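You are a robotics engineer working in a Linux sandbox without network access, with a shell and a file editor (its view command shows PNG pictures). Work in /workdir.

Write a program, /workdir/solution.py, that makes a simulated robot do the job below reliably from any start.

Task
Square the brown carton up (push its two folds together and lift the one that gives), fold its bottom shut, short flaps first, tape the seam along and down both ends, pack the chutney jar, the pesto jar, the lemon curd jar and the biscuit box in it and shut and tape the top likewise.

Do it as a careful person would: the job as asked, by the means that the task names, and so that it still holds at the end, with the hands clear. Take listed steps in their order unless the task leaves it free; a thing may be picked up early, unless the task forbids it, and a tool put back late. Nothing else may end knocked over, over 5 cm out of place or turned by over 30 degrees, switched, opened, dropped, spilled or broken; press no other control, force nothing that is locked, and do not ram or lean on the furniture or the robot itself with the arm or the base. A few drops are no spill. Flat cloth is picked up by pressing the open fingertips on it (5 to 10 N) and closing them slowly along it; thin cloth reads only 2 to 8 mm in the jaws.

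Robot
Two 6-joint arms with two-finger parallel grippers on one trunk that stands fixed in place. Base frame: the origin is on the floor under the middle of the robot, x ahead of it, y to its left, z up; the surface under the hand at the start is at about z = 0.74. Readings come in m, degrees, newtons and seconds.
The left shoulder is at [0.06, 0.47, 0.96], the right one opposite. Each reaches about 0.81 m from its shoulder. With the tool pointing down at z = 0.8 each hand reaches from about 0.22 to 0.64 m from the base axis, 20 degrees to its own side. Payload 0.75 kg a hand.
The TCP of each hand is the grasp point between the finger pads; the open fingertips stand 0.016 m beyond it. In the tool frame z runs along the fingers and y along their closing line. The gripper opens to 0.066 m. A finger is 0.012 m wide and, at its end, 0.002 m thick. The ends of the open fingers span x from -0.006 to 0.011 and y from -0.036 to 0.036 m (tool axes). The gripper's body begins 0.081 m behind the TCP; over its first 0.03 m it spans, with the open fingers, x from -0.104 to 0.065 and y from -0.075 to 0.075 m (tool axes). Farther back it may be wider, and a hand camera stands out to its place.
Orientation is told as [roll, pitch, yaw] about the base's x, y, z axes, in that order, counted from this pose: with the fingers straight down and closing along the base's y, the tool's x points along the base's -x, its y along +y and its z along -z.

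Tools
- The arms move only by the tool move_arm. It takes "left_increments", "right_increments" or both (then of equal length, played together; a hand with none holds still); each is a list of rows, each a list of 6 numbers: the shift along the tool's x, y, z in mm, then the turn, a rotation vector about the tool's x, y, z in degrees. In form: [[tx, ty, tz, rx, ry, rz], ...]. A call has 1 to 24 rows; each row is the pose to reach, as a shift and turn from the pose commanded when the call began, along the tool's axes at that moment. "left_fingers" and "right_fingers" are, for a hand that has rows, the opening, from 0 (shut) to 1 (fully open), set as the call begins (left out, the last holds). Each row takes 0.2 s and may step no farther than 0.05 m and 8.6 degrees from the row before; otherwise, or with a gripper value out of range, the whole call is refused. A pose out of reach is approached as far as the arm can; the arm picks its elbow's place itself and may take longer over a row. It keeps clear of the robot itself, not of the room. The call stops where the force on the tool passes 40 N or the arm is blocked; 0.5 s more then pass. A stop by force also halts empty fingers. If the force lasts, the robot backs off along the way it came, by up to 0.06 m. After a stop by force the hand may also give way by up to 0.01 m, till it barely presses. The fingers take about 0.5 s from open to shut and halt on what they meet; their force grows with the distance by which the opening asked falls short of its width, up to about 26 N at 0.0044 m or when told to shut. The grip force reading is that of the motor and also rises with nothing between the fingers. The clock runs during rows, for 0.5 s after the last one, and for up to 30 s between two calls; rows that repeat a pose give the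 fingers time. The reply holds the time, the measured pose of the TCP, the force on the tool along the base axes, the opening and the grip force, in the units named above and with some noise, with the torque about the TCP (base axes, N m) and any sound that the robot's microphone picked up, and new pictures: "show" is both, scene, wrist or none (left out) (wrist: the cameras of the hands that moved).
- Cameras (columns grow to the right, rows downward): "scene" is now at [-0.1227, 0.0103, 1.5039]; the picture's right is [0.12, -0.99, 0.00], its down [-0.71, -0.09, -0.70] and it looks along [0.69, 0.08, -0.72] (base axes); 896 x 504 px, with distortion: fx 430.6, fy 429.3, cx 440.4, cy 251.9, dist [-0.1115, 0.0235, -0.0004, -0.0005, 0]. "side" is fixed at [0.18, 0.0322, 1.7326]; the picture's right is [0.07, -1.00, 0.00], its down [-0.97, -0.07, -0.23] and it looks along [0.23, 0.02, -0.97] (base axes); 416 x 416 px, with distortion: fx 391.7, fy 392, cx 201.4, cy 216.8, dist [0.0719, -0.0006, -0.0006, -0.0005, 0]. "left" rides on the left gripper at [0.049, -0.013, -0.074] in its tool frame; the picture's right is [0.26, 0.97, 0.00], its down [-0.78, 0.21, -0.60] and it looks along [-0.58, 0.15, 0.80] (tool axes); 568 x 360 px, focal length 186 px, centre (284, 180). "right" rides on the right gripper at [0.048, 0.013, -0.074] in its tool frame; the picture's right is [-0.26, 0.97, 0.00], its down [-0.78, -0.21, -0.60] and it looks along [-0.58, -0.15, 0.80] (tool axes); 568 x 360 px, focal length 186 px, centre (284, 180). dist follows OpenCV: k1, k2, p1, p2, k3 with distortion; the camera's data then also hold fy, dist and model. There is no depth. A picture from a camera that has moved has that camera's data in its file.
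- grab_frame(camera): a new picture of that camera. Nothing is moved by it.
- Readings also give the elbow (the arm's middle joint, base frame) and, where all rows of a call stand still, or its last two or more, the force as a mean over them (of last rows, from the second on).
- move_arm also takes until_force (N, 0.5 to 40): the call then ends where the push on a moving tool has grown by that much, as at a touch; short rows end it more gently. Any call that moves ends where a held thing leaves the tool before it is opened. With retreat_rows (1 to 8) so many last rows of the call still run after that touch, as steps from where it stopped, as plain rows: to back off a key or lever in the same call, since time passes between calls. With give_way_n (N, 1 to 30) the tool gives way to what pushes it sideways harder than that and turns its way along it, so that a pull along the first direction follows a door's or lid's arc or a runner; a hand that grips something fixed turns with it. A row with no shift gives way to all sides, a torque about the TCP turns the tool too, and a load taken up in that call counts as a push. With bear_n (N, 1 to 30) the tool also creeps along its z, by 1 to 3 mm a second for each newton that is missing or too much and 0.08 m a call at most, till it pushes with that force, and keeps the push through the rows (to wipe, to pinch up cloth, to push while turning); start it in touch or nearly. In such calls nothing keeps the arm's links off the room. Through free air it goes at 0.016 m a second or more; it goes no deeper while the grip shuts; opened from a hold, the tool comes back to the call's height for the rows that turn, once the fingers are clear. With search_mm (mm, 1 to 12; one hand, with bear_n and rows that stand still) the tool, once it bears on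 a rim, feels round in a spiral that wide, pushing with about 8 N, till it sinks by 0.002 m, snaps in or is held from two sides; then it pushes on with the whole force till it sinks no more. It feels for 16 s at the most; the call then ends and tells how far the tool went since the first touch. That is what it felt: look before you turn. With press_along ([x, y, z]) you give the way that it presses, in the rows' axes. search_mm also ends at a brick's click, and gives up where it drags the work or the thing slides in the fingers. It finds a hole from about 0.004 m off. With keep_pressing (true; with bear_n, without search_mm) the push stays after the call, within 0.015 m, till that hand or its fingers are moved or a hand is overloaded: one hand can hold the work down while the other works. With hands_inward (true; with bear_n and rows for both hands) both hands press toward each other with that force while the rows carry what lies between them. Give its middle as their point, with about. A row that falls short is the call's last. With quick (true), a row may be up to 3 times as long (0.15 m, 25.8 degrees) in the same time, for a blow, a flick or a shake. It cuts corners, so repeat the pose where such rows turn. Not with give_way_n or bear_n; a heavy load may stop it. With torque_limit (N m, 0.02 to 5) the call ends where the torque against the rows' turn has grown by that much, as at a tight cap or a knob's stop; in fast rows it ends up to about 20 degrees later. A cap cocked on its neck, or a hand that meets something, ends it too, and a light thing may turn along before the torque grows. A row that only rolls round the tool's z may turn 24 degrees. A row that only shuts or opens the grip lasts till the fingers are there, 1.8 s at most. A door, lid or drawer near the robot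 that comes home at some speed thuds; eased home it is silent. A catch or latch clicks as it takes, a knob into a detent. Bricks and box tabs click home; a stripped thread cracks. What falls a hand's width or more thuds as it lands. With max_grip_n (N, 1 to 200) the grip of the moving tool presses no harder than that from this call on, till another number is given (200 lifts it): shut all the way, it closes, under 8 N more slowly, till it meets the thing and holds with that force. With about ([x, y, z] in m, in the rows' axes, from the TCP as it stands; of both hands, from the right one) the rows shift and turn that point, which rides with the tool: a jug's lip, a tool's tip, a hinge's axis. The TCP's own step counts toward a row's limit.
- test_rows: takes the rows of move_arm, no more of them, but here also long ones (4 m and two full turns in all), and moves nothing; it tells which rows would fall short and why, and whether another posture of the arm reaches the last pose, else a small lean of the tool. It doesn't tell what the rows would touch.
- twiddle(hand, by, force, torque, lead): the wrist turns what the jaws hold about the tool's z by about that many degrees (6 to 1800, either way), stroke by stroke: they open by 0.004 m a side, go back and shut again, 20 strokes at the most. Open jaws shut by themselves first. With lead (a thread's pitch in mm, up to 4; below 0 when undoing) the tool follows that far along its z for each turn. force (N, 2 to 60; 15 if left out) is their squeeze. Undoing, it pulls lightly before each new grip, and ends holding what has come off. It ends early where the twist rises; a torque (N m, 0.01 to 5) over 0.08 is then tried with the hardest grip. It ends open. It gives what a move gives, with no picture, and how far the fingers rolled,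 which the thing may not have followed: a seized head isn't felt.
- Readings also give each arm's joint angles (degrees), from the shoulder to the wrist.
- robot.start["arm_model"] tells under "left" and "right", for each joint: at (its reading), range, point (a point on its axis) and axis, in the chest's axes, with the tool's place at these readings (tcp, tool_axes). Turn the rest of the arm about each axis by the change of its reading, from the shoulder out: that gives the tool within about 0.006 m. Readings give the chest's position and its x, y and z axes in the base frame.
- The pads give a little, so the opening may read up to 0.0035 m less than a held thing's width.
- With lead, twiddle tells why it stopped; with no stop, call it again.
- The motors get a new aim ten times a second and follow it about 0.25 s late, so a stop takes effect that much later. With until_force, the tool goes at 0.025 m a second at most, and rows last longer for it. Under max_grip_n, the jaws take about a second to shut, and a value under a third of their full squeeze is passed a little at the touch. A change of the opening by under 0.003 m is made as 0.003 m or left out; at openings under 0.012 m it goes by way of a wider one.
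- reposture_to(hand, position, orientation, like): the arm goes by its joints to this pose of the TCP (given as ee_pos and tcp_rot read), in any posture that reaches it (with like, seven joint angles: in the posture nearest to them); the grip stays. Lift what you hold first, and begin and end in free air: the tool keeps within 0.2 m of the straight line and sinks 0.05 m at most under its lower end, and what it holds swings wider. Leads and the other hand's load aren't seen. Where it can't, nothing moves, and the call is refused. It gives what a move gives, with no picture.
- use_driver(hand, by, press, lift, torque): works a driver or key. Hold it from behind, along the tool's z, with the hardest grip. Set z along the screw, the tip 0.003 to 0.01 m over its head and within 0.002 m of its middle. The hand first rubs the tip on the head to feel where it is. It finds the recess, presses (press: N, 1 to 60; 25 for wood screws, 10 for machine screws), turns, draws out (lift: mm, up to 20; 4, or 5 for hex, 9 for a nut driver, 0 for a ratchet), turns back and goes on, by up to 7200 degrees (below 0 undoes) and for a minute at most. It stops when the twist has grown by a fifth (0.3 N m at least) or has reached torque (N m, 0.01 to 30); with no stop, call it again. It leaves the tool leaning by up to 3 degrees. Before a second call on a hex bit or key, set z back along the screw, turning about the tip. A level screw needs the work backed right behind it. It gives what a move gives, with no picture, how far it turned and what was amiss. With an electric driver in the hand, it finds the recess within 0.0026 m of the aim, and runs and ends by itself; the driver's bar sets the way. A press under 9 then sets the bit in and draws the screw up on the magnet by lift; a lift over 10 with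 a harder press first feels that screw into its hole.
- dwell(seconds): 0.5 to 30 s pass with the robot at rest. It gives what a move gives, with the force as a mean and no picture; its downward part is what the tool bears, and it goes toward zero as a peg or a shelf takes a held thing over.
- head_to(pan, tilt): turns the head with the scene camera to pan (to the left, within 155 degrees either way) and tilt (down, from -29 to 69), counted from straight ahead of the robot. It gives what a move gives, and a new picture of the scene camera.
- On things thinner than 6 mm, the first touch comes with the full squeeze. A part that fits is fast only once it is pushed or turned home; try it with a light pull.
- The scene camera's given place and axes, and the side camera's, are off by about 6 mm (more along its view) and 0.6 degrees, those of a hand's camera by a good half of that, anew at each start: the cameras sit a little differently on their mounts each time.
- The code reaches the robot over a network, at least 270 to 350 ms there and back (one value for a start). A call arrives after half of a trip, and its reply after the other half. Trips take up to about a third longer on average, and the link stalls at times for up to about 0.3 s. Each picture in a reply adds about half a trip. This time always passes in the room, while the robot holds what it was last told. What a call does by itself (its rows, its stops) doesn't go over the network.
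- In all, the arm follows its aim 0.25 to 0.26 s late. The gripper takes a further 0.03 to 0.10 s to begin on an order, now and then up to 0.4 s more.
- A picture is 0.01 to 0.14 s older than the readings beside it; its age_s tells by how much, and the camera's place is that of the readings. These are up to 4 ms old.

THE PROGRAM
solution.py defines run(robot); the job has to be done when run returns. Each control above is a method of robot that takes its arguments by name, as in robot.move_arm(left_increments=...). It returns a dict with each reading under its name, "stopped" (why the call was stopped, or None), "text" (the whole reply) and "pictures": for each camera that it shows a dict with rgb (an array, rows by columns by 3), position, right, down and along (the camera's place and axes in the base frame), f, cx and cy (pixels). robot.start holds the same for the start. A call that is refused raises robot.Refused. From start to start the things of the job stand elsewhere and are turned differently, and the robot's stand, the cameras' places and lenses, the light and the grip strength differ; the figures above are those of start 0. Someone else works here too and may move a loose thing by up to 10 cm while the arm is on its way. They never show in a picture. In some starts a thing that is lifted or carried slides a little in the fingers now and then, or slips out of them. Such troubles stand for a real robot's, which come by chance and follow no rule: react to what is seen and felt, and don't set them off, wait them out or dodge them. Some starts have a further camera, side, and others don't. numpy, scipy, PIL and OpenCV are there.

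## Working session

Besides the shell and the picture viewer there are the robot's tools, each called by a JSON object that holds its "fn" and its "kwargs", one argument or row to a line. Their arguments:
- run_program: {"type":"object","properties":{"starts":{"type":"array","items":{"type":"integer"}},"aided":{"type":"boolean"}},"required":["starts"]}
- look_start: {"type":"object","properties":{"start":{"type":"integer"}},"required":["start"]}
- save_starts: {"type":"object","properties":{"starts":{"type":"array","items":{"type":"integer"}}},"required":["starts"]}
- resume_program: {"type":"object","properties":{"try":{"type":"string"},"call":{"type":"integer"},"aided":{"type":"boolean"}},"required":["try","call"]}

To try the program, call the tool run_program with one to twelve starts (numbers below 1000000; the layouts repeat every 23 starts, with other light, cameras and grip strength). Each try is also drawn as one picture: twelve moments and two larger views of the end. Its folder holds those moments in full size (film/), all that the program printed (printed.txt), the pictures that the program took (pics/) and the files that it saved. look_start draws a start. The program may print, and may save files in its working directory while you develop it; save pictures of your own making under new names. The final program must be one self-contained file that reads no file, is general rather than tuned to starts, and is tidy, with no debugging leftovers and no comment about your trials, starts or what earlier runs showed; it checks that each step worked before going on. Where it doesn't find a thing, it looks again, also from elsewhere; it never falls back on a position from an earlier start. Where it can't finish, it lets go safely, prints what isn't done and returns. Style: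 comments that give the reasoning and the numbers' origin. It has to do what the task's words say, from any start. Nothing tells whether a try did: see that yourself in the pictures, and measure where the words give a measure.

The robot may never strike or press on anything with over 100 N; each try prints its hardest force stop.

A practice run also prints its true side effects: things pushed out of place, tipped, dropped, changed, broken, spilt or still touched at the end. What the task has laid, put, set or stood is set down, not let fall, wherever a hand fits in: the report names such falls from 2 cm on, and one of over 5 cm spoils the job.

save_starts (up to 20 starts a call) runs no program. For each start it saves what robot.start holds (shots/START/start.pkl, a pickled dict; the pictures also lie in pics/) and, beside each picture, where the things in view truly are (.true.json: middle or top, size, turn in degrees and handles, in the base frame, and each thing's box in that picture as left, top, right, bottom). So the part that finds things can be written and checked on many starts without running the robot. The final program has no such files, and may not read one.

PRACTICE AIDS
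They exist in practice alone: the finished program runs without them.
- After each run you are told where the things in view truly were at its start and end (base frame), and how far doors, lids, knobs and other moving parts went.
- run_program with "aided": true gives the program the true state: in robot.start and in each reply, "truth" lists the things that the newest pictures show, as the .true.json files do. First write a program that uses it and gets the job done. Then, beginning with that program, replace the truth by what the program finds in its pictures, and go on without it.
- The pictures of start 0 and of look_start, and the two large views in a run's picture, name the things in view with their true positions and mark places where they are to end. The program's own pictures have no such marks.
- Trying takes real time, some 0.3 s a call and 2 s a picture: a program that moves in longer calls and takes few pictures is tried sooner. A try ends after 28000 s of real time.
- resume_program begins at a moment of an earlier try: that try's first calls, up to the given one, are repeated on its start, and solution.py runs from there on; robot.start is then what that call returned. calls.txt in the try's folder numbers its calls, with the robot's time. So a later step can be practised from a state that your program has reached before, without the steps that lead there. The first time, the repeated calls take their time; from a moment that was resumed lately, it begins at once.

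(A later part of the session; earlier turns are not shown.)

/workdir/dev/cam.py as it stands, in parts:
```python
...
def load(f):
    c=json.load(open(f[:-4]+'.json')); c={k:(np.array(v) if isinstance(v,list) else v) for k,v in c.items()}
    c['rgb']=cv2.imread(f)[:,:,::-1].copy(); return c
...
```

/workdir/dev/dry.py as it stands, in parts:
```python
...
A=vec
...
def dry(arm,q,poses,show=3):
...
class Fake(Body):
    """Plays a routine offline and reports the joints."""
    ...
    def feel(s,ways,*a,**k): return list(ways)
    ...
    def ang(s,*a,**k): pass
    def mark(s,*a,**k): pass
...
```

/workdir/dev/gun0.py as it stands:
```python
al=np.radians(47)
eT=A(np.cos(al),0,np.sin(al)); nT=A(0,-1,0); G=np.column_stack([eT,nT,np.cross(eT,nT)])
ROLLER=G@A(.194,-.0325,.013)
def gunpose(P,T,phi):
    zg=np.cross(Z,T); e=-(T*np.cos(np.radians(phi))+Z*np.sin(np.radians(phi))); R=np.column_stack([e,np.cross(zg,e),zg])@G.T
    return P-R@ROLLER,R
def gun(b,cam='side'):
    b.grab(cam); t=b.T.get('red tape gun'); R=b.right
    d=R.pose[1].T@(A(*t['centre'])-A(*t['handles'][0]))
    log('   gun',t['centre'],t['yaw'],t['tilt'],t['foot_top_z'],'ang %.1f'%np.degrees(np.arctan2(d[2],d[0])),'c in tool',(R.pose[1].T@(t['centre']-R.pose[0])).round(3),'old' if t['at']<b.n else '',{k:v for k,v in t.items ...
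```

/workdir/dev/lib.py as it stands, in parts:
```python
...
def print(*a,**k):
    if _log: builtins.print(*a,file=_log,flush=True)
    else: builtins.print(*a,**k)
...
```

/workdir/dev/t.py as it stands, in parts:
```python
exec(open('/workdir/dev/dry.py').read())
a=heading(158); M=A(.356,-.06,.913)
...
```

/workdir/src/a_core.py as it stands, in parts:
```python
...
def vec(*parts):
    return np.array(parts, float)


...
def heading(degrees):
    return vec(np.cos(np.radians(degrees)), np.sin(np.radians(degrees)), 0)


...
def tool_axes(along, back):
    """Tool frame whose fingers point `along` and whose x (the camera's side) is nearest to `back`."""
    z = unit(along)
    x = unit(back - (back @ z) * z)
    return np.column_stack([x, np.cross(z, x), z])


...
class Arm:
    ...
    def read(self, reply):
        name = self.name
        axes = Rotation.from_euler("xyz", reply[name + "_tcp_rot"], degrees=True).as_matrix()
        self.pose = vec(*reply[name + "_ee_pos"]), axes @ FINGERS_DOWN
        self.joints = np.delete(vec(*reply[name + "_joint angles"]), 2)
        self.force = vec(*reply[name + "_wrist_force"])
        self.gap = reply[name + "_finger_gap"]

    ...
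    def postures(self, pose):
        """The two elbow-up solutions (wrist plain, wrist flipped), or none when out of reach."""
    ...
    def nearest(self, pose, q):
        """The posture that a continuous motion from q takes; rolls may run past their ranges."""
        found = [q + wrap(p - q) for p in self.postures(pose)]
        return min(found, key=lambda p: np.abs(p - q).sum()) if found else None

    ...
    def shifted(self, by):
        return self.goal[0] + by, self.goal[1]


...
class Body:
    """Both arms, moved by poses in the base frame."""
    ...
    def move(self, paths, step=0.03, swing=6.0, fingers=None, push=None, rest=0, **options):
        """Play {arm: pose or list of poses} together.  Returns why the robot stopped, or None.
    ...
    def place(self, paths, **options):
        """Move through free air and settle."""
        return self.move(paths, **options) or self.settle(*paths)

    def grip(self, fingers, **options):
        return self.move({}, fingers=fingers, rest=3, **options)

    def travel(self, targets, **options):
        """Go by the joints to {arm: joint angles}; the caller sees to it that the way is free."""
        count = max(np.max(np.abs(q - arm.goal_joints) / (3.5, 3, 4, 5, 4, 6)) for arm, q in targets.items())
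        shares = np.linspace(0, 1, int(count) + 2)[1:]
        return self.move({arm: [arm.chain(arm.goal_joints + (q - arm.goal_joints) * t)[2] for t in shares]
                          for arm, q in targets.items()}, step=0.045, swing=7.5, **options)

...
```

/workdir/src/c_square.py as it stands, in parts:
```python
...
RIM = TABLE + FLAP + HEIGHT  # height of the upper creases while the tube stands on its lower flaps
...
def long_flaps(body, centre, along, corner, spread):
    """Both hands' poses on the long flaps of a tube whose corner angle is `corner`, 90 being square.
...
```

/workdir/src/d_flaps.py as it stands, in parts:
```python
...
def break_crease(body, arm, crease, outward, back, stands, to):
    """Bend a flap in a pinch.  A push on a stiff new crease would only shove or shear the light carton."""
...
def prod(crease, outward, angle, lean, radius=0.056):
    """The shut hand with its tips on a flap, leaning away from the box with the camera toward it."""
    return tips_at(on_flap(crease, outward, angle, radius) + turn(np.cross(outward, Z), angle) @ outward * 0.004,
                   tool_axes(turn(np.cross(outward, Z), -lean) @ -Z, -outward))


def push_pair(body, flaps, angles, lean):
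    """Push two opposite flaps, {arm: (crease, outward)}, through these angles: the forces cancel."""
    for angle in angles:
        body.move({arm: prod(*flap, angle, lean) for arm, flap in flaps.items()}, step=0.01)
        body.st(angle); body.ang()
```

```bash
cd /workdir && cat src/c_square.py src/d_flaps.py
```

```text
# ----------------------------------------------------------------------------
# Squaring the carton.  Flat, it has a frame: `origin` under the middle of the front wall, `across`
# from its left fold to its right one, and `up` toward the top flaps.
# ----------------------------------------------------------------------------
TABLE = 0.74
LENGTH, WIDTH, HEIGHT, FLAP, BOARD = 0.2, 0.15, 0.101, 0.074, 0.0035
SQUARING_PLACE = vec(0.39, -0.10, TABLE), heading(-70)  # clear of the tray, both folds in easy reach


def drag_flat(body, origin, across):
    """Slide the flat carton to the squaring place under both hands: one hand alone would spin it."""
    def pads(origin, across, height):
        return {body.left: tips_at(origin - across * 0.07 + Z * height, leaning(across, 12)),
                body.right: tips_at(origin + across * 0.2 + Z * height, leaning(-across, 12))}

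    body.place(pads(origin, across, 0.035), fingers={body.left: 1, body.right: 1})
    body.move(pads(origin, across, 0.008), step=0.008)
    body.move(pads(*SQUARING_PLACE, 0.008), step=0.012)
    body.move({arm: [(arm.pose[0] + Z * 0.005, arm.goal[1]), (arm.pose[0] + Z * 0.055, arm.goal[1])]
               for arm in body.arms})


def corner_at(point, toward, tilt):
    """The shut, leaning hand with the upper corner of its 12 mm wide fingertips at `point`."""
    axes = leaning(toward, tilt)
    return tips_at(point + axes[:, 0] * 0.006, axes)


def square_up(body, origin, across, raised):
    """Push the two folds together and lift the right one till the tube pops open, then bend it square.

    The push only buckles the carton where it acts on the creases themselves, 3.5 and 9 mm above the
    table.  A fingertip that stands on the table meets them with its upper corner when it leans by 15
    and by 42 degrees; `raised` lifts the right one further.  Tells whether the fold followed.
    """
    left, right = body.arms
    up = np.cross(Z, across)
    folds = origin - across * LENGTH / 2, origin + across * (LENGTH / 2 + WIDTH)

    def outside(gap, height):
        return {left: corner_at(folds[0] - across * gap + Z * (height + 0.003), across, 15),
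                right: corner_at(folds[1] + across * gap + Z * (height + 0.008), -across, 42)}

    body.move(outside(0.025, 0.06), fingers={left: 0, right: 0})
    body.place(outside(0.016, 0.016))
    body.feel({left: -Z, right: -Z}, 0.03, lag=0.003, step=0.003)
    body.move({left: (flat(left.goal[0]) + Z * (left.pose[0][2] - 0.004), left.goal[1]),
               right: (flat(right.goal[0]) + Z * (right.pose[0][2] + raised), right.goal[1])})
    if not body.feel({right: -across}, 0.09, lag=0.014, step=0.007):
        return False
    right.goal = right.pose[0], right.goal[1]
    crease = right.tips - right.goal[1][:, 0] * 0.006 - turn(-up, 2) @ across * WIDTH

    def fold(angle, shift=0.0):
        """The fingertip's corner stays in the notch of the fold, which turns half as fast as the wall."""
        return corner_at(crease + shift + turn(-up, angle) @ across * WIDTH, -across,
                         np.interp(angle, (20, 50, 90), (42, 25, 3)))

    def squeeze(angle, force):
        return {right: -unit(across * LENGTH + turn(-up, angle) @ across * WIDTH) * force}

    # At 44 degrees the fold of a carton that is still flat lies 23 mm outside the arc.
    for angle, force in ((2, 6), (6, 12), (10, 18), (14, 21), (21, 12), (32, 7), (44, 6)):
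        body.move({right: fold(angle)}, push=squeeze(angle, force), step=0.01, rest=1)
        body.st('%d %d'%(angle,force),[right]); body.ang()
        if abs(right.lag @ across) > 0.012:
            return False

    # The creases spring back by 50 degrees, so the tube is opened to 80 to stay open at 30.  The rising
    # left wall would meet the left hand's camera: that hand leans away, a little sideways to keep its
    # wrist bent, and the tube is handed to the right meanwhile so that it does not lean over the tray.
    stop = left.tips + Z * 0.003
    for angle, aside, ahead, lean in ((46, 0.01, 0, 15), (50, 0.04, 0, 22), (62, 0.06, 0, 33), (78, 0.07, 0, 40),
                                      (62, 0.06, 0.01, 33), (48, 0.04, 0.02, 22), (32, 0.02, 0.02, 15)):
        shift = across * aside + up * ahead
        axes = tool_axes(across * np.tan(np.radians(lean)) - up * (lean - 15) / 90 - Z, -across)
        body.move({right: fold(angle, shift), left: tips_at(stop + shift, axes)},
                  push=squeeze(angle, 6), step=0.012, swing=4)
        body.st(angle); body.ang()
    body.move({right: right.goal}, push={right: np.zeros(3)})
    body.move({right: [right.shifted(across * 0.02), right.shifted(across * 0.02 + Z * 0.1)],
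               left: [left.shifted(Z * 0.03 - across * 0.02), tips_at(stop + Z * 0.25 - across * 0.04, leaning(across, 10))]})
    return True


WORK_PLACE = vec(0.35, -0.07, TABLE), heading(155)  # both hands reach all four flaps, and the gun the seam
RIM = TABLE + FLAP + HEIGHT  # height of the upper creases while the tube stands on its lower flaps




def pinch(crease, outward, angle, back, radius=0.05):
    """The hand that holds a flap by its free edge, `angle` degrees inward from upright."""
    flap = turn(np.cross(outward, Z), angle) @ Z
    return crease + flap * radius, tool_axes(-flap, back)


def long_flaps(body, centre, along, corner, spread):
    """Both hands' poses on the long flaps of a tube whose corner angle is `corner`, 90 being square.

    They hold toward opposite corners, so that bringing them together squares the tube.
    """
    side = np.cross(Z, along)
    half = turn(Z, corner) @ along * WIDTH / 2
    return {body.right: pinch(centre + half + along * 0.02, side, -spread, along),
            body.left: pinch(centre - half - along * 0.04, -side, -spread, along)}


def stand_tube(body, crease, across, corner):
    """Take the lying tube by its upper bottom flap, stand it bottom up and bend it square."""
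    left, right = body.arms
    up = np.cross(Z, across)
    grasp = crease + across * 0.02 - up * 0.05

    def dipping(tilt):
        return tool_axes(turn(across, -tilt) @ up, across)

    # There is no room behind the flap for a straight way in: the lower finger swings under its edge.
    body.move({right: (grasp - up * 0.03 + Z * 0.11, dipping(75))}, fingers={right: 0.65})
    body.place({right: (grasp - up * 0.035 + Z * 0.03, dipping(50))}, step=0.02, swing=4)
    body.move({right: [(grasp - up * 0.02 + Z * 0.004, dipping(40)), (grasp, dipping(24))]}, step=0.012, swing=4)
    body.settle(right)
    body.grip({right: 0})
    body.st('grip'); body.ang()

    # Turning about the level long edge keeps the tube's weight from shearing it.
    hung = long_flaps(body, vec(0.31, -0.12, RIM + 0.02), heading(-112), corner, 0)
    body.move({right: [(grasp + Z * 0.07 + up * 0.01, dipping(32)), (grasp + Z * 0.15 + up * 0.02, dipping(55)),
                       (grasp + Z * 0.18 + up * 0.02, dipping(90)), hung[right]]}, step=0.015, swing=4)
    body.settle(right)
    body.ang('hung')


def bend_square(body, crease, along):
    """The left hand takes the other long flap, at `crease`, and both bend the hanging tube square."""
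    left, right = body.arms
    point, axes = pinch(crease - along * 0.04, np.cross(along, Z), 0, along)
    body.travel({left: left.nearest((point + Z * 0.06 + Y * 0.02, axes), left.goal_joints)}, fingers={left: 0.65})
    body.place({left: (point + Z * 0.045, axes)})
    body.move({left: (point, axes)}, step=0.015)
    body.grip({left: 0})
    body.st('both'); body.ang()
    # The creases spring back by about 47 degrees: bent to their limit of 135 they leave the tube square.
    for x, y, bearing, corner, spread, height in (
            (0.32, -0.10, -135, 60, 5, 0.02), (0.33, -0.08, -155, 90, 20, 0.02), (0.34, -0.07, -170, 115, 40, 0.02),
            (0.34, -0.07, -175, 148, 55, 0.02), (0.34, -0.07, -175, 122, 60, 0.02), (0.34, -0.07, -175, 102, 60, 0.02),
            (0.34, -0.07, -180, 102, 28, 0.02), (0.35, -0.07, -205, 102, 28, 0.014)):
        body.move(long_flaps(body, vec(x, y, RIM + height), heading(bearing), corner, spread), step=0.01, swing=4)
        body.st(corner); body.ang()
    body.feel({left: -Z, right: -Z}, 0.02, lag=0.002, step=0.003)
    body.st('down'); body.ang()
    body.grip({left: 0.7, right: 0.7})
    body.move({arm: arm.shifted(-arm.goal[1][:, 2] * 0.06) for arm in body.arms})
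    body.ang('free')


# ----------------------------------------------------------------------------
# Folding the flaps.  A flap is given by the middle of its crease and the direction out of the box.
# ----------------------------------------------------------------------------
OPENING = 0.066


def on_flap(crease, outward, angle, radius):
    """A point of a flap that stands `angle` degrees inward from upright."""
    return crease + turn(np.cross(outward, Z), angle) @ Z * radius


def break_crease(body, arm, crease, outward, back, stands, to):
    """Bend a flap in a pinch.  A push on a stiff new crease would only shove or shear the light carton."""
    point, axes = pinch(crease, outward, stands, back)
    body.move({arm: [(flat(arm.goal[0]) + Z * max(arm.goal[0][2], point[2] + 0.045), arm.goal[1]),
                     (point - axes[:, 2] * 0.05, axes)]}, fingers={arm: 0.8})
    body.place({arm: (point, axes)}, step=0.015)
    body.grip({arm: 0})
    body.st('pinched',[arm]); body.ang()
    body.move({arm: [pinch(crease, outward, angle, back) for angle in np.linspace(stands, to, 7)[1:]]}, step=0.01, swing=4)
    body.st('bent',[arm]); body.ang()
    body.move({arm: [pinch(crease, outward, angle, back) for angle in np.linspace(to, to / 2, 4)[1:]]}, step=0.01, swing=4)
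    body.grip({arm: 0.7})
    body.move({arm: arm.shifted(-arm.goal[1][:, 2] * 0.055)})
    body.ang('left')


def prod(crease, outward, angle, lean, radius=0.056):
    """The shut hand with its tips on a flap, leaning away from the box with the camera toward it."""
    return tips_at(on_flap(crease, outward, angle, radius) + turn(np.cross(outward, Z), angle) @ outward * 0.004,
                   tool_axes(turn(np.cross(outward, Z), -lean) @ -Z, -outward))


def push_pair(body, flaps, angles, lean):
    """Push two opposite flaps, {arm: (crease, outward)}, through these angles: the forces cancel."""
    for angle in angles:
        body.move({arm: prod(*flap, angle, lean) for arm, flap in flaps.items()}, step=0.01)
        body.st(angle); body.ang()
```

```bash
cd /workdir && cat dev/hooks.py dev/p2.py dev/dry.py gun0.py mk.sh L
```

```text
# ======================= development hooks =======================
import builtins,pickle,os,glob,time as _time
np.set_printoptions(precision=4, suppress=True, linewidth=200)
_log=open('log.txt','a') if os.path.exists('.link') else None
def log(*a):
    builtins.print(*a,file=_log,flush=True) if _log else builtins.print(*a)
A=vec
_Body=Body
class Body(_Body):
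    def __init__(s,robot,resume=None):
        _Body.__init__(s,robot); s.n=0; s.T={}; s.hist={}; s.note(robot.start); s.extra={}
        if resume:
            run,n=resume; H=pickle.load(open(glob.glob('/workdir/runs/%s*/hist.pkl'%run)[0],'rb'))
            s.n=n; s.hist={k:v for k,v in H.items() if k<=n}; st=pickle.loads(H[n])
            for a in s.arms:
                if n and 'left_ee_pos' in robot.start: a.__dict__.update({k:v for k,v in st[a.name].items() if k not in('pose','joints','force','gap')})
                else: a.__dict__.update(st[a.name])
            s.T=st['T']; s.extra=st['extra']
        else:
            for a in s.arms: s.reposture(a,a.joints)
    def note(s,r):
        for t in r.get('truth') or []: s.T[t['name']]=dict(t,at=s.n)
        if r.get('stopped'): log('STOPPED',s.n,r['stopped'][:110])
        ex=[l for l in r['text'].split('\n') if l and not l.startswith(('left_','right_','chest','head pan','time_s','taken','left joints allow','right joints allow','stops so far','stopped in'))]
        if ex: log('  [%d]'%s.n,' | '.join(ex))
    def call(s,name,**k):
        r=_Body.call(s,name,**k); s.n+=1; s.note(r)
        for a in s.arms:
            if a.name+'_increments' in k and abs(a.joints[4])<18: log('   !! %s q5=%.0f at %d'%(a.name,a.joints[4],s.n))
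        if 0:
            with open('stiff.pkl','ab') as f: pickle.dump([(a.name,a.nearest(a.sent,a.goal_joints),a.joints,a.force,r[a.name+'_moment']) for a in s.arms],f)
        return r
    def mark(s,tag=None):
        s.hist[s.n]=pickle.dumps(dict(left=s.left.__dict__,right=s.right.__dict__,T=s.T,extra=s.extra)); pickle.dump(s.hist,open('hist.pkl','wb'))
        if tag: log('== MARK',tag,s.n)
    def grab(s,*cams):
        for c in cams: r=s.call('grab_frame',camera=c)
        return r['pictures'][cams[-1]]
    def st(s,tag='',arms=None):
        s.mark()
        log(tag,'#%d'%s.n,*['%s tip%s lag%s F%s g%.4f'%(a.name[0],a.tips.round(3),(a.lag*1000).round(0),a.force.round(0),a.gap) for a in arms or s.arms])
    def ang(s,tag='',cam='scene'):
        if cam: s.grab(cam)
        o=[]; s.mark()
        for n,t in sorted(s.T.items()):
            if 'now' in t and t['at']>=s.n-1 and (abs(t['now'])>2.5 or 'flap' not in n) and n[13:] not in('back wall','right wall'): o.append('%s=%.0f'%(''.join(w[0] for w in n.split()[2:]) if 'flap' not in n else n.split()[2][:2]+n.split()[3][0].upper(),t['now']))
        c=s.T.get('brown carton',{})
        log(tag,'#%d'%s.n,' '.join(o),'| c',c.get('centre'),c.get('yaw'),c.get('tilt'),'' if c.get('at',0)>=s.n-1 else 'old')
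    def repo(s,arm,pose,flip=0):
        q=arm.postures(pose)[flip]; arm.goal_joints=q; arm.lean*=0; arm.trim*=0; p,R=arm.sent=arm.aim(pose)
        return s.call('reposture_to',hand=arm.name,position=list(map(float,p)),orientation=list(map(float,Rotation.from_matrix(R@FINGERS_DOWN).as_euler('xyz',degrees=True))),like=list(map(float,np.insert(q,2,0))))
def flat_frame(T):
    i=T['brown carton inside']; u=heading(i['yaw']); v=np.cross(Z,u)
    o=A(*i['top'])+v*.0445; o[2]=.74
    return o,u,v
def dump(b,*names):
    for n,t in sorted(b.T.items()):
        if t['at']>=b.n-1 and any(k in n for k in names): log('    ',n,{k:v for k,v in t.items() if k not in('name','box','at','moves','shut_open')})
def cframe(b):
    c=b.T['brown carton']; u=heading(c['yaw']); return A(*c['centre'][:2],.74),u,np.cross(Z,u)
def hinge(b,name):
    t=b.T['brown carton '+name+' flap']; ax=unit(A(*t['axis'])); return A(*t['pivot']),ax,np.cross(ax,Z)
def flap(b,name):
    """crease middle, outward direction, angle of a flap from the truth, the tube standing."""
    t=b.T['brown carton '+name+' flap']; p=A(*t['pivot']); ax=unit(flat(A(*t['axis'])))
    return p,np.cross(Z,ax),t['now']
def park(b,arm):
    b.travel({arm:arm.nearest((A(.3,-arm.sign*.27,1.08),tool_axes(-Z,arm.goal[1][:,0])),arm.goal_joints)})
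def run(robot):
    b=Body(robot,resume=("053",100)); L,R=b.arms
    for n in ('left bottom','right bottom'):
        p,o,now=flap(b,n); s=np.cross(Z,o); s=s*np.sign(-s[1])
        break_crease(b,R,p,o,s,now,50)
    b.mark('S1')
    fl={L:flap(b,'right bottom')[:2],R:flap(b,'left bottom')[:2]}
    b.move({R:(A(.38,-.17,1.03),tool_axes(-Z,heading(200)))},fingers={R:0,L:0})
    up={a:prod(*fl[a],5,18,.10) for a in fl}
    b.travel({L:L.postures(up[L])[0]}); b.move({R:prod(*fl[R],10,15,.085)})
    b.place({a:prod(*fl[a],10,18) for a in fl},step=.015)
    push_pair(b,fl,(30,50,70,90,108),22)
    push_pair(b,fl,(80,50),22)
    b.move({a:a.shifted(Z*.06) for a in fl}); b.ang('S2')
import glob
for f in sorted(glob.glob('/workdir/src/*.py')): exec(open(f).read())
np.set_printoptions(precision=3,suppress=True,linewidth=200)
A=vec
def jp(q): return ' '.join('%5.0f'%x for x in q) if q is not None else 'none'
def dry(arm,q,poses,show=3):
    cur=arm.chain(q)[2]; k=0; worst=(999,999,0)
    for p in poses:
        n=int(max(np.linalg.norm(p[0]-cur[0])/.03,np.linalg.norm(rotvec(cur[1].T@p[1]))/6))+1
        for s in between(cur,p,n):
            q2=arm.nearest(s,q)
            if q2 is None: print('unreachable',s[0]); return None
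            worst=(min(worst[0],room(q2)),min(worst[1],abs(q2[4])),max(worst[2],np.abs(q2-q).max())); q=q2; k+=1
            if show and k%show==0: print('  ',jp(q),s[0])
        cur=p
    print('end',jp(q),'room %.0f minq5 %.0f maxstep %.0f'%worst); return q
def low(arm,q):
    p,R=arm.chain(q)[2]
    pts=[A(0,y,.016) for y in(-.036,.036)]+[A(x,y,z) for x,y,z in((0,.075,-.085),(0,-.075,-.085),(-.104,0,-.085),(-.104,0,-.125),(.065,0,-.08))]
    P=np.array([p+R@t for t in pts]); return P[P[:,2].argmin()]
def jdry(arm,q0,q1):
    for t in np.linspace(0,1,7): q=q0+(q1-q0)*t; print('  ',jp(q),arm.chain(q)[2][0],'low',low(arm,q))
R=Arm('right');L=Arm('left')
class Fake(Body):
    """Plays a routine offline and reports the joints."""
    def __init__(s,ql,qr,quiet=False):
        s.left,s.right=s.arms=L,R; s.quiet=quiet; s.worst={}; s.T={}; s.n=0
        for a,q in((L,ql),(R,qr)): a.joints=A(*q); a.pose=a.chain(a.joints)[2]; a.gap=.0035; a.force=np.zeros(3); a.take_stock()
        s.tr={L:[],R:[]}
        for a in s.arms:
            def aim(pose,fade=True,a=a,f=Arm.aim):
                q0=a.goal_joints; r=f(a,pose,fade); s.tr[a].append((a.goal_joints,np.abs(a.goal_joints-q0).max())); return r
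            a.aim=aim
    def send(s,rows,fingers=None,**o):
        for a in rows:
            a.pose=a.goal; a.joints=a.goal_joints; a.sent=rows[a][-1]; t=s.tr[a]; s.tr[a]=[]
            if not t: continue
            w=min(room(q) for q,_ in t),min(abs(q[4]) for q,_ in t),max(d for _,d in t),min(np.hypot(*(a.chain(q)[1]-a.shoulder)[:2]) for q,_ in t),min(low(a,q)[2] for q,_ in t)
            bad=w[0]<8 or w[1]<20 or w[2]>15 or w[3]<.14
            if (bad or not s.quiet) and len(t)>1: print(a.name[0],jp(a.joints),a.tips,'room %.0f q5 %.0f step %.0f rad %.2f low %.3f'%w,'<<<<' if bad else '')
    def call(s,*a,**k): return {}
    def feel(s,ways,*a,**k): return list(ways)
    def st(s,*a,**k): pass
    def ang(s,*a,**k): pass
    def mark(s,*a,**k): pass
    def grab(s,*a,**k): pass
def dump(*a): pass
log=print
#!/bin/bash
cd /workdir; cat src/*.py dev/hooks.py "$@" > solution.py; python3 -m py_compile solution.py
#!/bin/bash
d=$(ls -dt /workdir/runs/*/ | head -1); [ -n "$1" ] && d=$(ls -d /workdir/runs/$1*/|head -1); echo $d $(date +%H:%M); cut -c1-${W:-190} $d/log.txtcat: gun0.py: No such file or directory
```

```bash
cd /workdir && cat dev/gun0.py dev/mont.py dev/cam.py dev/lay.py; ls runs | tail -5; cat start0/pics/000_scene.true.json 2>/dev/null | head -c 200; ls start0 start0/pics
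```

```text
al=np.radians(47)
eT=A(np.cos(al),0,np.sin(al)); nT=A(0,-1,0); G=np.column_stack([eT,nT,np.cross(eT,nT)])
ROLLER=G@A(.194,-.0325,.013)
def gunpose(P,T,phi):
    zg=np.cross(Z,T); e=-(T*np.cos(np.radians(phi))+Z*np.sin(np.radians(phi))); R=np.column_stack([e,np.cross(zg,e),zg])@G.T
    return P-R@ROLLER,R
def gun(b,cam='side'):
    b.grab(cam); t=b.T.get('red tape gun'); R=b.right
    d=R.pose[1].T@(A(*t['centre'])-A(*t['handles'][0]))
    log('   gun',t['centre'],t['yaw'],t['tilt'],t['foot_top_z'],'ang %.1f'%np.degrees(np.arctan2(d[2],d[0])),'c in tool',(R.pose[1].T@(t['centre']-R.pose[0])).round(3),'old' if t['at']<b.n else '',{k:v for k,v in t.items() if k not in('name','centre','yaw','tilt','foot_top_z','handles','at','size','box')})
#!/usr/bin/env python3
"""mont.py RUN PATTERN [scale] [cols] [crop l,t,r,b] [slice a:b] -> v/m.png"""
import sys,glob,os
from PIL import Image,ImageDraw
run=sys.argv[1]
if run=='last': run=sorted(glob.glob('/workdir/runs/*'),key=os.path.getmtime)[-1]
elif not os.path.isdir(run): run=glob.glob('/workdir/runs/'+run+'*')[0]
fs=[]
for p in sys.argv[2].split(','): fs+=glob.glob(run+'/pics/*'+p+'*.png') if '/' not in p else glob.glob(run+'/'+p+'*.png')
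fs=sorted(set(fs))
sc=float(sys.argv[3]) if len(sys.argv)>3 else 1
cols=int(sys.argv[4]) if len(sys.argv)>4 else 3
crop=tuple(map(int,sys.argv[5].split(','))) if len(sys.argv)>5 and sys.argv[5]!='-' else None
if len(sys.argv)>6: fs=eval('fs['+sys.argv[6]+']')
ims=[]
for f in fs:
    im=Image.open(f).convert('RGB')
    if crop and ('scene' in f or 'film' in f or len(sys.argv[2].split(','))==1): im=im.crop(crop)
    im=im.resize((int(im.width*sc),int(im.height*sc)),Image.LANCZOS); ImageDraw.Draw(im).text((3,3),os.path.basename(f)[:-4],fill=(0,0,255)); ims.append(im)
w=max(i.width for i in ims);h=max(i.height for i in ims)
W=Image.new('RGB',(w*min(cols,len(ims)),h*((len(ims)+cols-1)//cols)))
for k,i in enumerate(ims): W.paste(i,(k%cols*w,k//cols*h))
W.save('/workdir/v/m.png'); print(run,len(ims),W.size)
import json,numpy as np,cv2
def load(f):
    c=json.load(open(f[:-4]+'.json')); c={k:(np.array(v) if isinstance(v,list) else v) for k,v in c.items()}
    c['rgb']=cv2.imread(f)[:,:,::-1].copy(); return c
def K(c): return np.array([[c['f'],0,c['cx']],[0,c.get('fy',c['f']),c['cy']],[0,0,1.]])
def Rm(c): return np.array([c['right'],c['down'],c['along']])
def proj(c,P):
    X=(np.atleast_2d(P)-c['position'])@Rm(c).T
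    return cv2.projectPoints(X,np.zeros(3),np.zeros(3),K(c),np.array(c.get('dist',[0.]*5),float))[0].reshape(-1,2)
def ray(c,px):
    n=cv2.undistortPoints(np.array(px,float).reshape(-1,1,2),K(c),np.array(c.get('dist',[0.]*5),float)).reshape(-1,2)
    return np.c_[n,np.ones(len(n))]@Rm(c)
def onz(c,px,z):
    d=ray(c,px); return c['position']+d*((z-c['position'][2])/d[:,2])[:,None]
def ortho(c,o,ex,ey,n,m,s):
    j,i=np.meshgrid(np.arange(n)-n/2,np.arange(m)-m/2)
    P=o+j[...,None]*s*ex-i[...,None]*s*ey
    uv=proj(c,P.reshape(-1,3)).reshape(m,n,2).astype(np.float32)
    return cv2.remap(c['rgb'],uv[...,0],uv[...,1],cv2.INTER_CUBIC)
import json,glob,numpy as np,cv2
def truth(s):
    T={}
    for f in sorted(glob.glob(f'/workdir/shots/{s}/pics/*.true.json')):
        d=json.load(open(f))
        for t in (d if isinstance(d,list) else d.get('things',d)): T[t['name']]=t
    return T
if __name__=='__main__':
  S=330; W=np.full((4*S*3//4+20,6*S*4//5*1+100,3),255,np.uint8)
  tiles=[]
  for s in range(23):
    T=truth(s); im=np.full((200,330,3),255,np.uint8)
    px=lambda p:(int(165-p[1]*280),int(230-p[0]*280))
    for x in np.arange(.2,.81,.1): cv2.line(im,px((x,-.6)),px((x,.6)),(230,230,230))
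    for y in np.arange(-.5,.51,.1): cv2.line(im,px((.1,y)),px((.8,y)),(230,230,230) if abs(y)>.01 else (150,150,150))
    def rect(c,a,b,yaw,col):
        u=np.array([np.cos(np.radians(yaw)),np.sin(np.radians(yaw))]); v=np.array([-u[1],u[0]])
        cv2.polylines(im,[np.array([px(np.array(c[:2])+u*i*a/2+v*j*b/2) for i,j in((1,1),(1,-1),(-1,-1),(-1,1))])],1,col)
    i=T['brown carton inside']; yaw=i['yaw']; u=np.array([np.cos(np.radians(yaw)),np.sin(np.radians(yaw))]); c={'centre':list((np.array(i['top'][:2])+.0445*np.array([-u[1],u[0]])).round(3))}
    rect(np.array(c['centre'][:2])+u*.075,.35,.249,yaw,(30,90,160))
    for n,t in T.items():
        if 'carton' in n or 'size' not in t: continue
        rect(t['centre'],*t['size'][:2],t['yaw'],(0,0,255) if 'gun' in n else (0,140,0))
    cv2.putText(im,str(s),(3,15),0,.5,(0,0,0)); tiles.append(im)
    pass
  tiles.append(tiles[0]*0+255)
  cv2.imwrite('/workdir/v/a.png',np.vstack([np.hstack(tiles[i*5:i*5+5]+[tiles[-1]]*(5-len(tiles[i*5:i*5+5]))) for i in range(5)]))
049_start0
050_start0
051_start0
052_start0
053_start0
start0:
pics

start0/pics:
000_left.json
000_left.png
000_right.json
000_right.png
000_scene.json
000_scene.png
000_side.json
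000_side.png
```

View /workdir/start0/pics/000_scene.png

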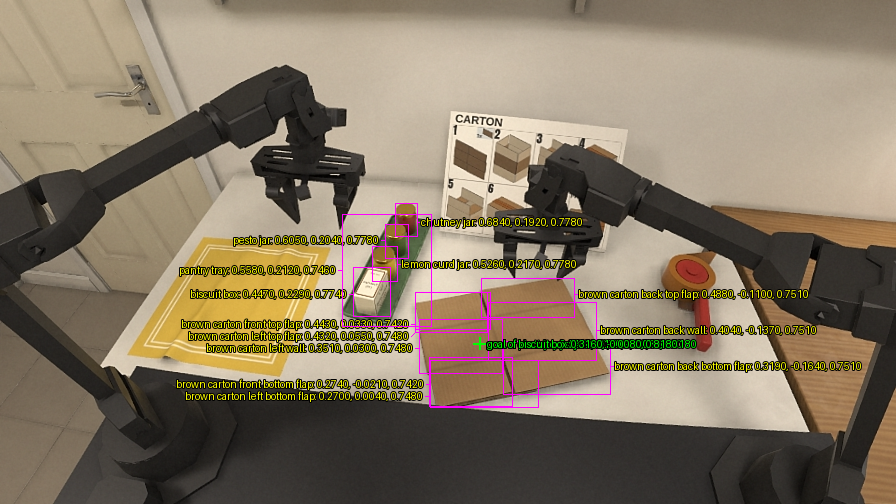

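```bash
cd /workdir && python3 - <<'E'
import pickle,numpy as np
exec(open('dev/dry.py').read())
import sys
sys.modules['__main__'].Arm=Arm
H=pickle.load(open('runs/053_start0/hist.pkl','rb'))
st=pickle.loads(H[100])
for n,t in st['T'].items():
    print(n,{k:v for k,v in t.items() if k not in('name','box')})
print(st['left']['joints'],st['right']['joints'])
E
ls runs/053_start0 runs/053_start0/pics | head -40; tail -3 runs/053_start0/calls.txt
```

```text
brown carton {'centre': [0.387, 0.009, 0.866], 'size': [0.2, 0.101, 0.004], 'yaw': 156.0, 'tilt': 90, 'foot_top_z': [0.816, 0.917], 'at': 100}
chutney jar {'centre': [0.684, 0.192, 0.778], 'size': [0.052, 0.052, 0.069], 'yaw': 73.0, 'tilt': 0, 'foot_top_z': [0.744, 0.813], 'at': 100}
brown carton inside {'top': [0.356, -0.061, 0.911], 'size': [0.188, 0.138], 'yaw': 156.0, 'at': 100}
pesto jar {'centre': [0.605, 0.204, 0.778], 'size': [0.052, 0.052, 0.069], 'yaw': 82.0, 'tilt': 0, 'foot_top_z': [0.744, 0.813], 'at': 100}
lemon curd jar {'centre': [0.526, 0.217, 0.778], 'size': [0.052, 0.052, 0.069], 'yaw': 91.0, 'tilt': 0, 'foot_top_z': [0.744, 0.813], 'at': 100}
biscuit box {'centre': [0.447, 0.229, 0.774], 'size': [0.045, 0.085, 0.06], 'yaw': 81.0, 'tilt': 0, 'foot_top_z': [0.744, 0.804], 'at': 100}
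brown carton back bottom flap {'centre': [0.317, -0.145, 0.952], 'handles': [[0.283, -0.143, 0.979]], 'moves': 'turns', 'axis': [-0.91, 0.41, 0.0], 'pivot': [0.324, -0.131, 0.917], 'now': -24.8, 'shut_open': [90.0, 0.0], 'at': 100}
brown carton back wall {'centre': [0.324, -0.131, 0.866], 'moves': 'turns', 'axis': [0.0, 0.0, 1.0], 'pivot': [0.233, -0.088, 0.866], 'now': 90.4, 'shut_open': [90.0, 0.0], 'at': 100}
brown carton front bottom flap {'centre': [0.395, 0.026, 0.951], 'handles': [[0.43, 0.026, 0.977]], 'moves': 'turns', 'axis': [0.91, -0.41, 0.0], 'pivot': [0.387, 0.009, 0.917], 'now': -29.0, 'shut_open': [90.0, 0.0], 'at': 100}
brown carton left bottom flap {'centre': [0.449, -0.103, 0.951], 'handles': [[0.44, -0.125, 0.981]], 'moves': 'turns', 'axis': [-0.42, -0.91, 0.0], 'pivot': [0.448, -0.102, 0.913], 'now': -1.4, 'shut_open': [90.0, 0.0], 'at': 100}
brown carton left wall {'centre': [0.448, -0.102, 0.866], 'moves': 'turns', 'axis': [0.0, 0.0, 1.0], 'pivot': [0.416, -0.17, 0.866], 'now': 89.6, 'shut_open': [90.0, 0.0], 'at': 100}
brown carton back top flap {'centre': [0.324, -0.13, 0.778], 'handles': [[0.324, -0.129, 0.748]], 'moves': 'turns', 'axis': [0.91, -0.41, 0.0], 'pivot': [0.324, -0.131, 0.816], 'now': 1.2, 'shut_open': [90.0, 0.0], 'at': 100}
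brown carton front top flap {'centre': [0.388, 0.01, 0.778], 'handles': [[0.388, 0.01, 0.748]], 'moves': 'turns', 'axis': [-0.91, 0.41, 0.0], 'pivot': [0.387, 0.009, 0.816], 'now': -0.8, 'shut_open': [90.0, 0.0], 'at': 98}
brown carton left top flap {'centre': [0.449, -0.103, 0.782], 'handles': [[0.45, -0.103, 0.752]], 'moves': 'turns', 'axis': [0.42, 0.91, 0.0], 'pivot': [0.448, -0.102, 0.82], 'now': -1.1, 'shut_open': [90.0, 0.0], 'at': 100}
pantry tray {'centre': [0.558, 0.212, 0.746], 'size': [0.11, 0.34, 0.012], 'yaw': 81.0, 'tilt': 0, 'foot_top_z': [0.74, 0.752], 'at': 8}
red tape gun {'centre': [0.528, -0.489, 0.769], 'size': [0.307, 0.125, 0.058], 'yaw': -14.0, 'tilt': 0, 'foot_top_z': [0.74, 0.798], 'handles': [[0.433, -0.484, 0.769]], 'at': 58}
brown carton right wall {'centre': [0.263, -0.019, 0.866], 'moves': 'turns', 'axis': [0.0, 0.0, 1.0], 'pivot': [0.295, 0.049, 0.866], 'now': 89.6, 'shut_open': [90.0, 0.0], 'at': 100}
brown carton right top flap {'centre': [0.263, -0.019, 0.782], 'handles': [[0.264, -0.019, 0.752]], 'moves': 'turns', 'axis': [-0.42, -0.91, 0.0], 'pivot': [0.263, -0.019, 0.82], 'now': 0.9, 'shut_open': [90.0, 0.0], 'at': 100}
brown carton right bottom flap {'centre': [0.263, -0.019, 0.951], 'handles': [[0.273, 0.003, 0.981]], 'moves': 'turns', 'axis': [0.42, 0.91, 0.0], 'pivot': [0.263, -0.019, 0.913], 'now': 0.0, 'shut_open': [90.0, 0.0], 'at': 100}
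[39.8 -8.7 95.9  0.  92.9 14.9] [ 46.5 -13.3 115.6  10.9  51.4  66.7]
runs/053_start0:
calls.txt
film
film.png
hist.pkl
log.txt
pics
printed.txt
solution.py

runs/053_start0/pics:
120_scene.json
120_scene.png
125_scene.json
125_scene.png
132_scene.json
132_scene.png
134_scene.json
134_scene.png
136_scene.json
136_scene.png
138_scene.json
138_scene.png
141_scene.json
141_scene.png
144_scene.json
144_scene.png
117 166.4 s move_arm
118 166.8 s grab_frame
119 168.0 s move_arm
```

```bash
cd /workdir && python3 dev/mont.py 053 scene 1.5 3 300,100,700,450 -6: 
```

```text
/workdir/runs/053_start0 6 (1800, 1050)
```

View /workdir/v/m.png

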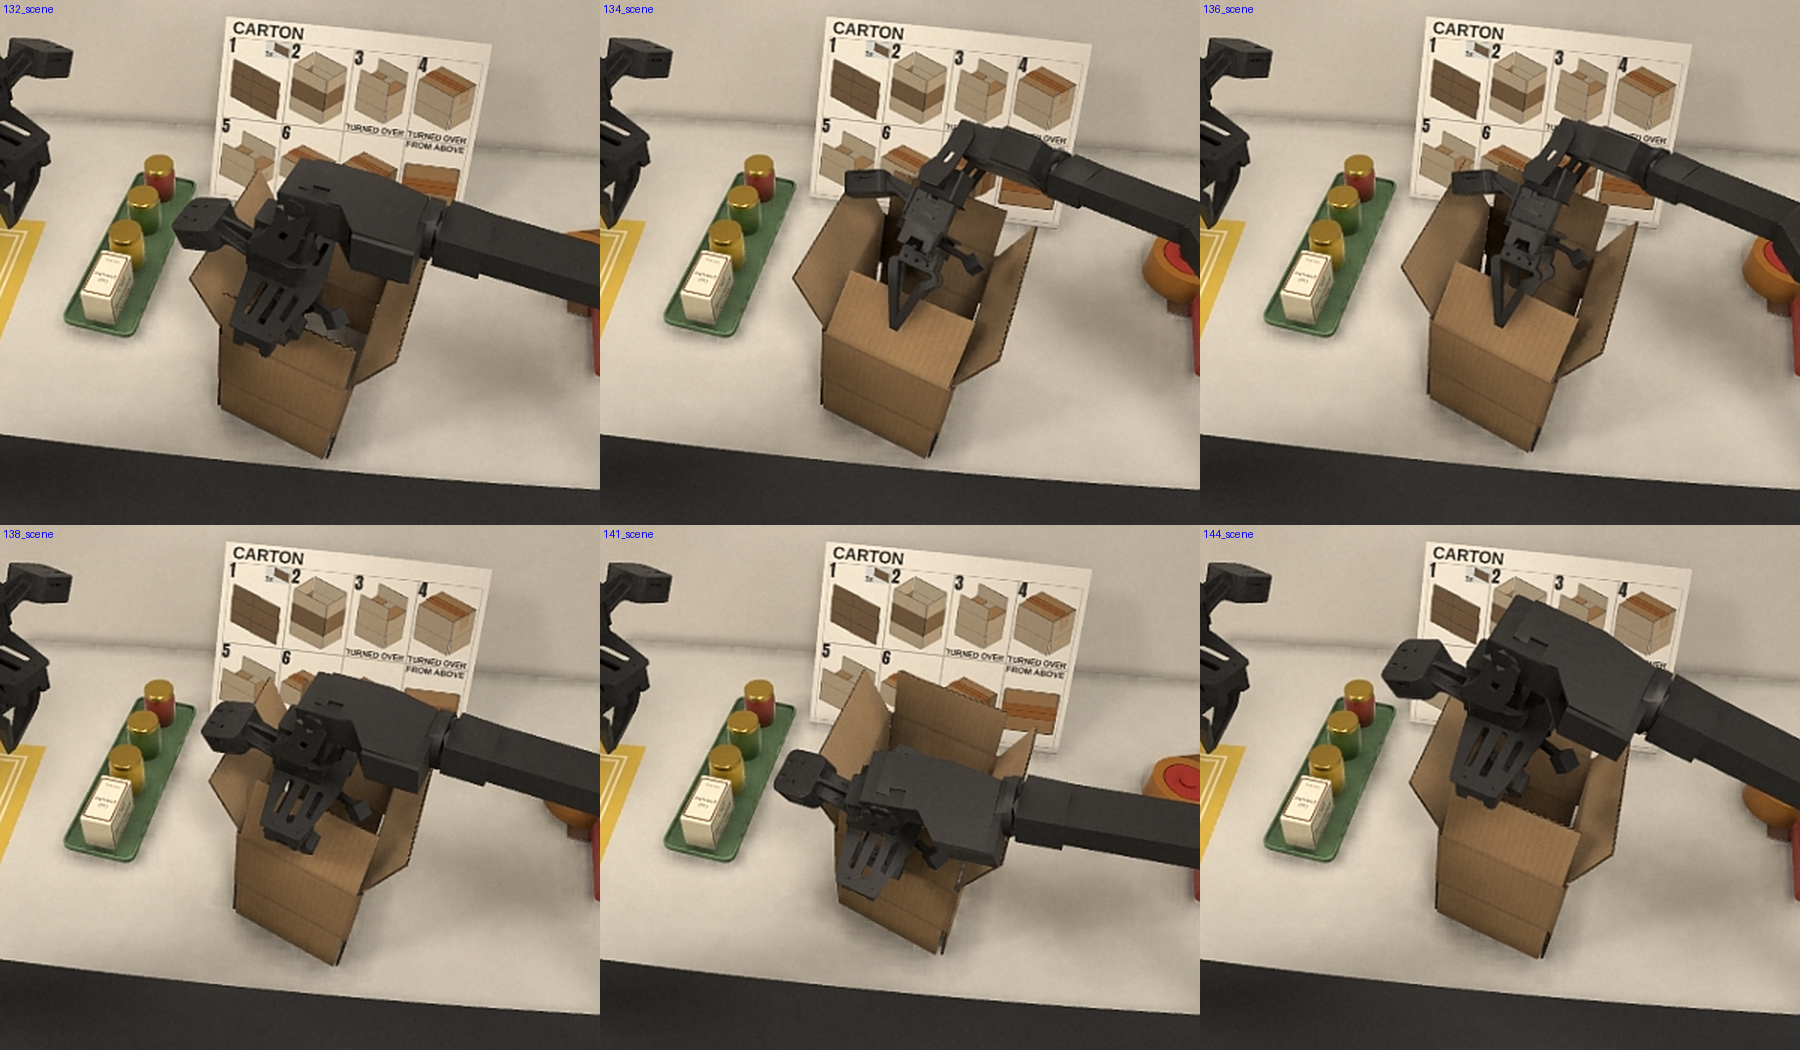

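```bash
cd /workdir && ./L 052 | tail -32; ./L 053 | head -30
```

```text
/workdir/runs/052_start0/ 03:26
both #75 l tip[ 0.29  -0.021  0.954] lag[ 0.  1. -0.] F[  5. -11.   1.] g0.0025 r tip[ 0.314 -0.211  0.973] lag[-0. -2. -4.] F[-0.  1. -2.] g0.0025
 #76 lw=33 | c [0.281, -0.058, 0.87] -110.0 87 
60 #77 l tip[0.33  0.002 0.965] lag[-4.  1.  4.] F[  9. -17.   0.] g0.0027 r tip[ 0.326 -0.185  0.971] lag[ 1. -4. -2.] F[-5. -3. -3.] g0.0025
 #78 frB=-6 lw=50 | c [0.303, -0.022, 0.88] -133.0 93 
90 #79 l tip[0.335 0.018 0.964] lag[-5. -2.  3.] F[  8. -11.  -0.] g0.0034 r tip[ 0.347 -0.167  0.966] lag[ 2. -0.  1.] F[-0.  2.  2.] g0.0027
 #80 baB=-12 frB=-16 lw=76 | c [0.303, -0.001, 0.878] -151.0 93 
115 #81 l tip[0.34  0.025 0.957] lag[-7. -5.  4.] F[ 6. -4.  0.] g0.0036 r tip[ 0.37  -0.163  0.961] lag[-3.  7. -0.] F[ 5. -1.  2.] g0.0034
 #82 baB=-28 frB=-35 lw=102 | c [0.305, 0.004, 0.876] -168.0 93 
148 #83 l tip[0.321 0.003 0.95 ] lag[-10.  -8.   5.] F[-3. 13.  5.] g0.0038 r tip[ 0.406 -0.154  0.955] lag[-16.  21.  -0.] F[  0. -13.  10.] g0.0036
 #84 baB=-40 frB=-52 lw=135 | c [0.285, -0.021, 0.874] -173.0 94 
122 #85 l tip[0.332 0.023 0.95 ] lag[0. 0. 2.] F[ 2. -0. -1.] g0.0032 r tip[ 0.38  -0.169  0.955] lag[-11.   9.  -3.] F[10.  0.  1.] g0.0032
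 #86 baB=-48 baT=4 frB=-58 lw=121 | c [0.299, -0.002, 0.876] -177.0 94 
102 #87 l tip[0.359 0.037 0.952] lag[-4. -2.  0.] F[-6.  6.  2.] g0.0032 r tip[ 0.353 -0.178  0.955] lag[-8.  6. -3.] F[8. 0. 2.] g0.0032
 #88 baB=-49 baT=5 frB=-58 lw=98 | c [0.326, 0.011, 0.879] -177.0 94 
102 #89 l tip[0.37  0.022 0.965] lag[-5. -3.  0.] F[-7. 10. -2.] g0.0025 r tip[ 0.338 -0.163  0.964] lag[-2.  4.  1.] F[-4. -5. -3.] g0.0027
 #90 baB=-23 frB=-29 lw=97 | c [0.336, 0.014, 0.88] 178.0 93 
102 #91 l tip[0.418 0.007 0.958] lag[-8. -6.  1.] F[-10.  11.  -4.] g0.0023 r tip[ 0.31  -0.152  0.958] lag[-1.  3.  1.] F[5. 3. 1.] g0.0025
 #92 baB=-26 frB=-28 lw=95 | c [0.381, 0.011, 0.874] 154.0 91 
down #95 l tip[0.422 0.007 0.952] lag[-12.  -7.  -2.] F[12. -7. 11.] g0.0025 r tip[ 0.308 -0.151  0.957] lag[-0.  2. -1.] F[-1. -2.  1.] g0.0025
 #96 baB=-28 frB=-29 lw=92 | c [0.383, 0.01, 0.869] 155.0 90 
/workdir/runs/053_start0/ 03:26
S0 #100 baB=-25 frB=-29 lw=90 | c [0.387, 0.009, 0.866] 156.0 90 
     brown carton back bottom flap {'centre': [0.317, -0.145, 0.952], 'handles': [[0.283, -0.143, 0.979]], 'axis': [-0.91, 0.41, 0.0], 'pivot': [0.324, -0.131, 0.917], 'now': -24.8}
     brown carton front bottom flap {'centre': [0.395, 0.026, 0.951], 'handles': [[0.43, 0.026, 0.977]], 'axis': [0.91, -0.41, 0.0], 'pivot': [0.387, 0.009, 0.917], 'now': -29.0}
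     brown carton left bottom flap {'centre': [0.449, -0.103, 0.951], 'handles': [[0.44, -0.125, 0.981]], 'axis': [-0.42, -0.91, 0.0], 'pivot': [0.448, -0.102, 0.913], 'now': -1.4}
     brown carton right bottom flap {'centre': [0.263, -0.019, 0.951], 'handles': [[0.273, 0.003, 0.981]], 'axis': [0.42, 0.91, 0.0], 'pivot': [0.263, -0.019, 0.913], 'now': 0.0}
pinched #105 r tip[ 0.263 -0.017  0.948] lag[-0. -2. -1.] F[-3. -7. -1.] g0.0025
 #106 baB=-25 frB=-29 lw=85 | c [0.385, 0.021, 0.867] 161.0 90 
bent #107 r tip[ 0.291 -0.028  0.944] lag[-4. -2. -9.] F[-6. -5.  6.] g0.0025
 #108 baB=-25 frB=-29 lw=85 riB=47 | c [0.387, 0.019, 0.866] 162.0 90 
open #109 r tip[ 0.315 -0.042  0.924] lag[-0. -1. -3.] F[-9. -6.  2.] g0.0659
 #110 baB=-25 frB=-29 lw=81 riB=37 | c [0.403, 0.012, 0.866] 162.0 90 
70 #111 r tip[ 0.328 -0.048  0.937] lag[ 3. -3. -3.] F[ 3.  8. -0.] g0.0657
 #112 baB=-25 frB=-29 lw=80 riB=23 | c [0.42, 0.006, 0.866] 163.0 90 
115 #114 r tip[ 0.313 -0.036  0.916] lag[  2.  -7. -17.] F[-0.  4. 21.] g0.0321
 #115 baB=-25 frB=-29 frT=3 lw=80 riB=7 | c [0.428, 0.009, 0.873] 163.0 89 
left #118 baB=-25 frB=-29 lw=80 riB=16 | c [0.423, 0.012, 0.866] 167.0 90 
```

```bash
cd /workdir && cat > dev/p2.py <<'E'
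def run(robot):
    b=Body(robot,resume=("053",92)); L,R=b.arms
    b.move(long_flaps(b, vec(.335,-.055, RIM + .014), heading(-215), 102, 28), step=0.01, swing=4)
    b.feel({L: -Z, R: -Z}, 0.02, lag=0.002, step=0.003)
    b.grip({L: 0.7, R: 0.7})
    b.move({arm: arm.shifted(-arm.goal[1][:, 2] * 0.06) for arm in b.arms})
    park(b,L); b.ang('S0')
    for n in ('left bottom','right bottom'):
        p,o,now=flap(b,n); s=np.cross(Z,o); s=s*np.sign(-s[1])
        break_crease(b,R,p,o,s,now,50)
    b.mark('S1')
    fl={L:flap(b,'right bottom')[:2],R:flap(b,'left bottom')[:2]}
    b.move({R:(A(.38,-.17,1.03),tool_axes(-Z,heading(200)))},fingers={R:0,L:0})
    up={a:prod(*fl[a],5,18,.10) for a in fl}
    b.travel({L:L.postures(up[L])[0]}); b.move({R:prod(*fl[R],10,15,.085)})
    b.place({a:prod(*fl[a],10,18) for a in fl},step=.015)
    push_pair(b,fl,(30,50,70,90,108),22)
    push_pair(b,fl,(80,50),22)
    b.move({a:a.shifted(Z*.06) for a in fl}); b.ang('S2')
E
python3 - <<'E'
exec(open('/workdir/dev/dry.py').read())
import pickle,sys
H=pickle.load(open('/workdir/runs/053_start0/hist.pkl','rb')); st=pickle.loads(H[92])
b=Fake(st['left']['goal_joints'],st['right']['goal_joints'])
M=A(.335,-.055,.913); a=heading(145)
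def flap(b,n):
    o={'left bottom':-a,'right bottom':a}[n]; return M+o*.1017,o,0
def park(b,arm):
    b.travel({arm:arm.nearest((A(.3,-arm.sign*.27,1.08),tool_axes(-Z,arm.goal[1][:,0])),arm.goal_joints)})
src=open('/workdir/dev/p2.py').read().replace('b=Body(robot,resume=("053",92));','')
exec(src); run(None)
E
```

```text
Traceback (most recent call last):
  File "<stdin>", line 11, in <module>
  File "<string>", line 3
    b.move(long_flaps(b, vec(.335,-.055, RIM + .014), heading(-215), 102, 28), step=0.01, swing=4)
                                                                                                  ^
IndentationError: unindent does not match any outer indentation level
```

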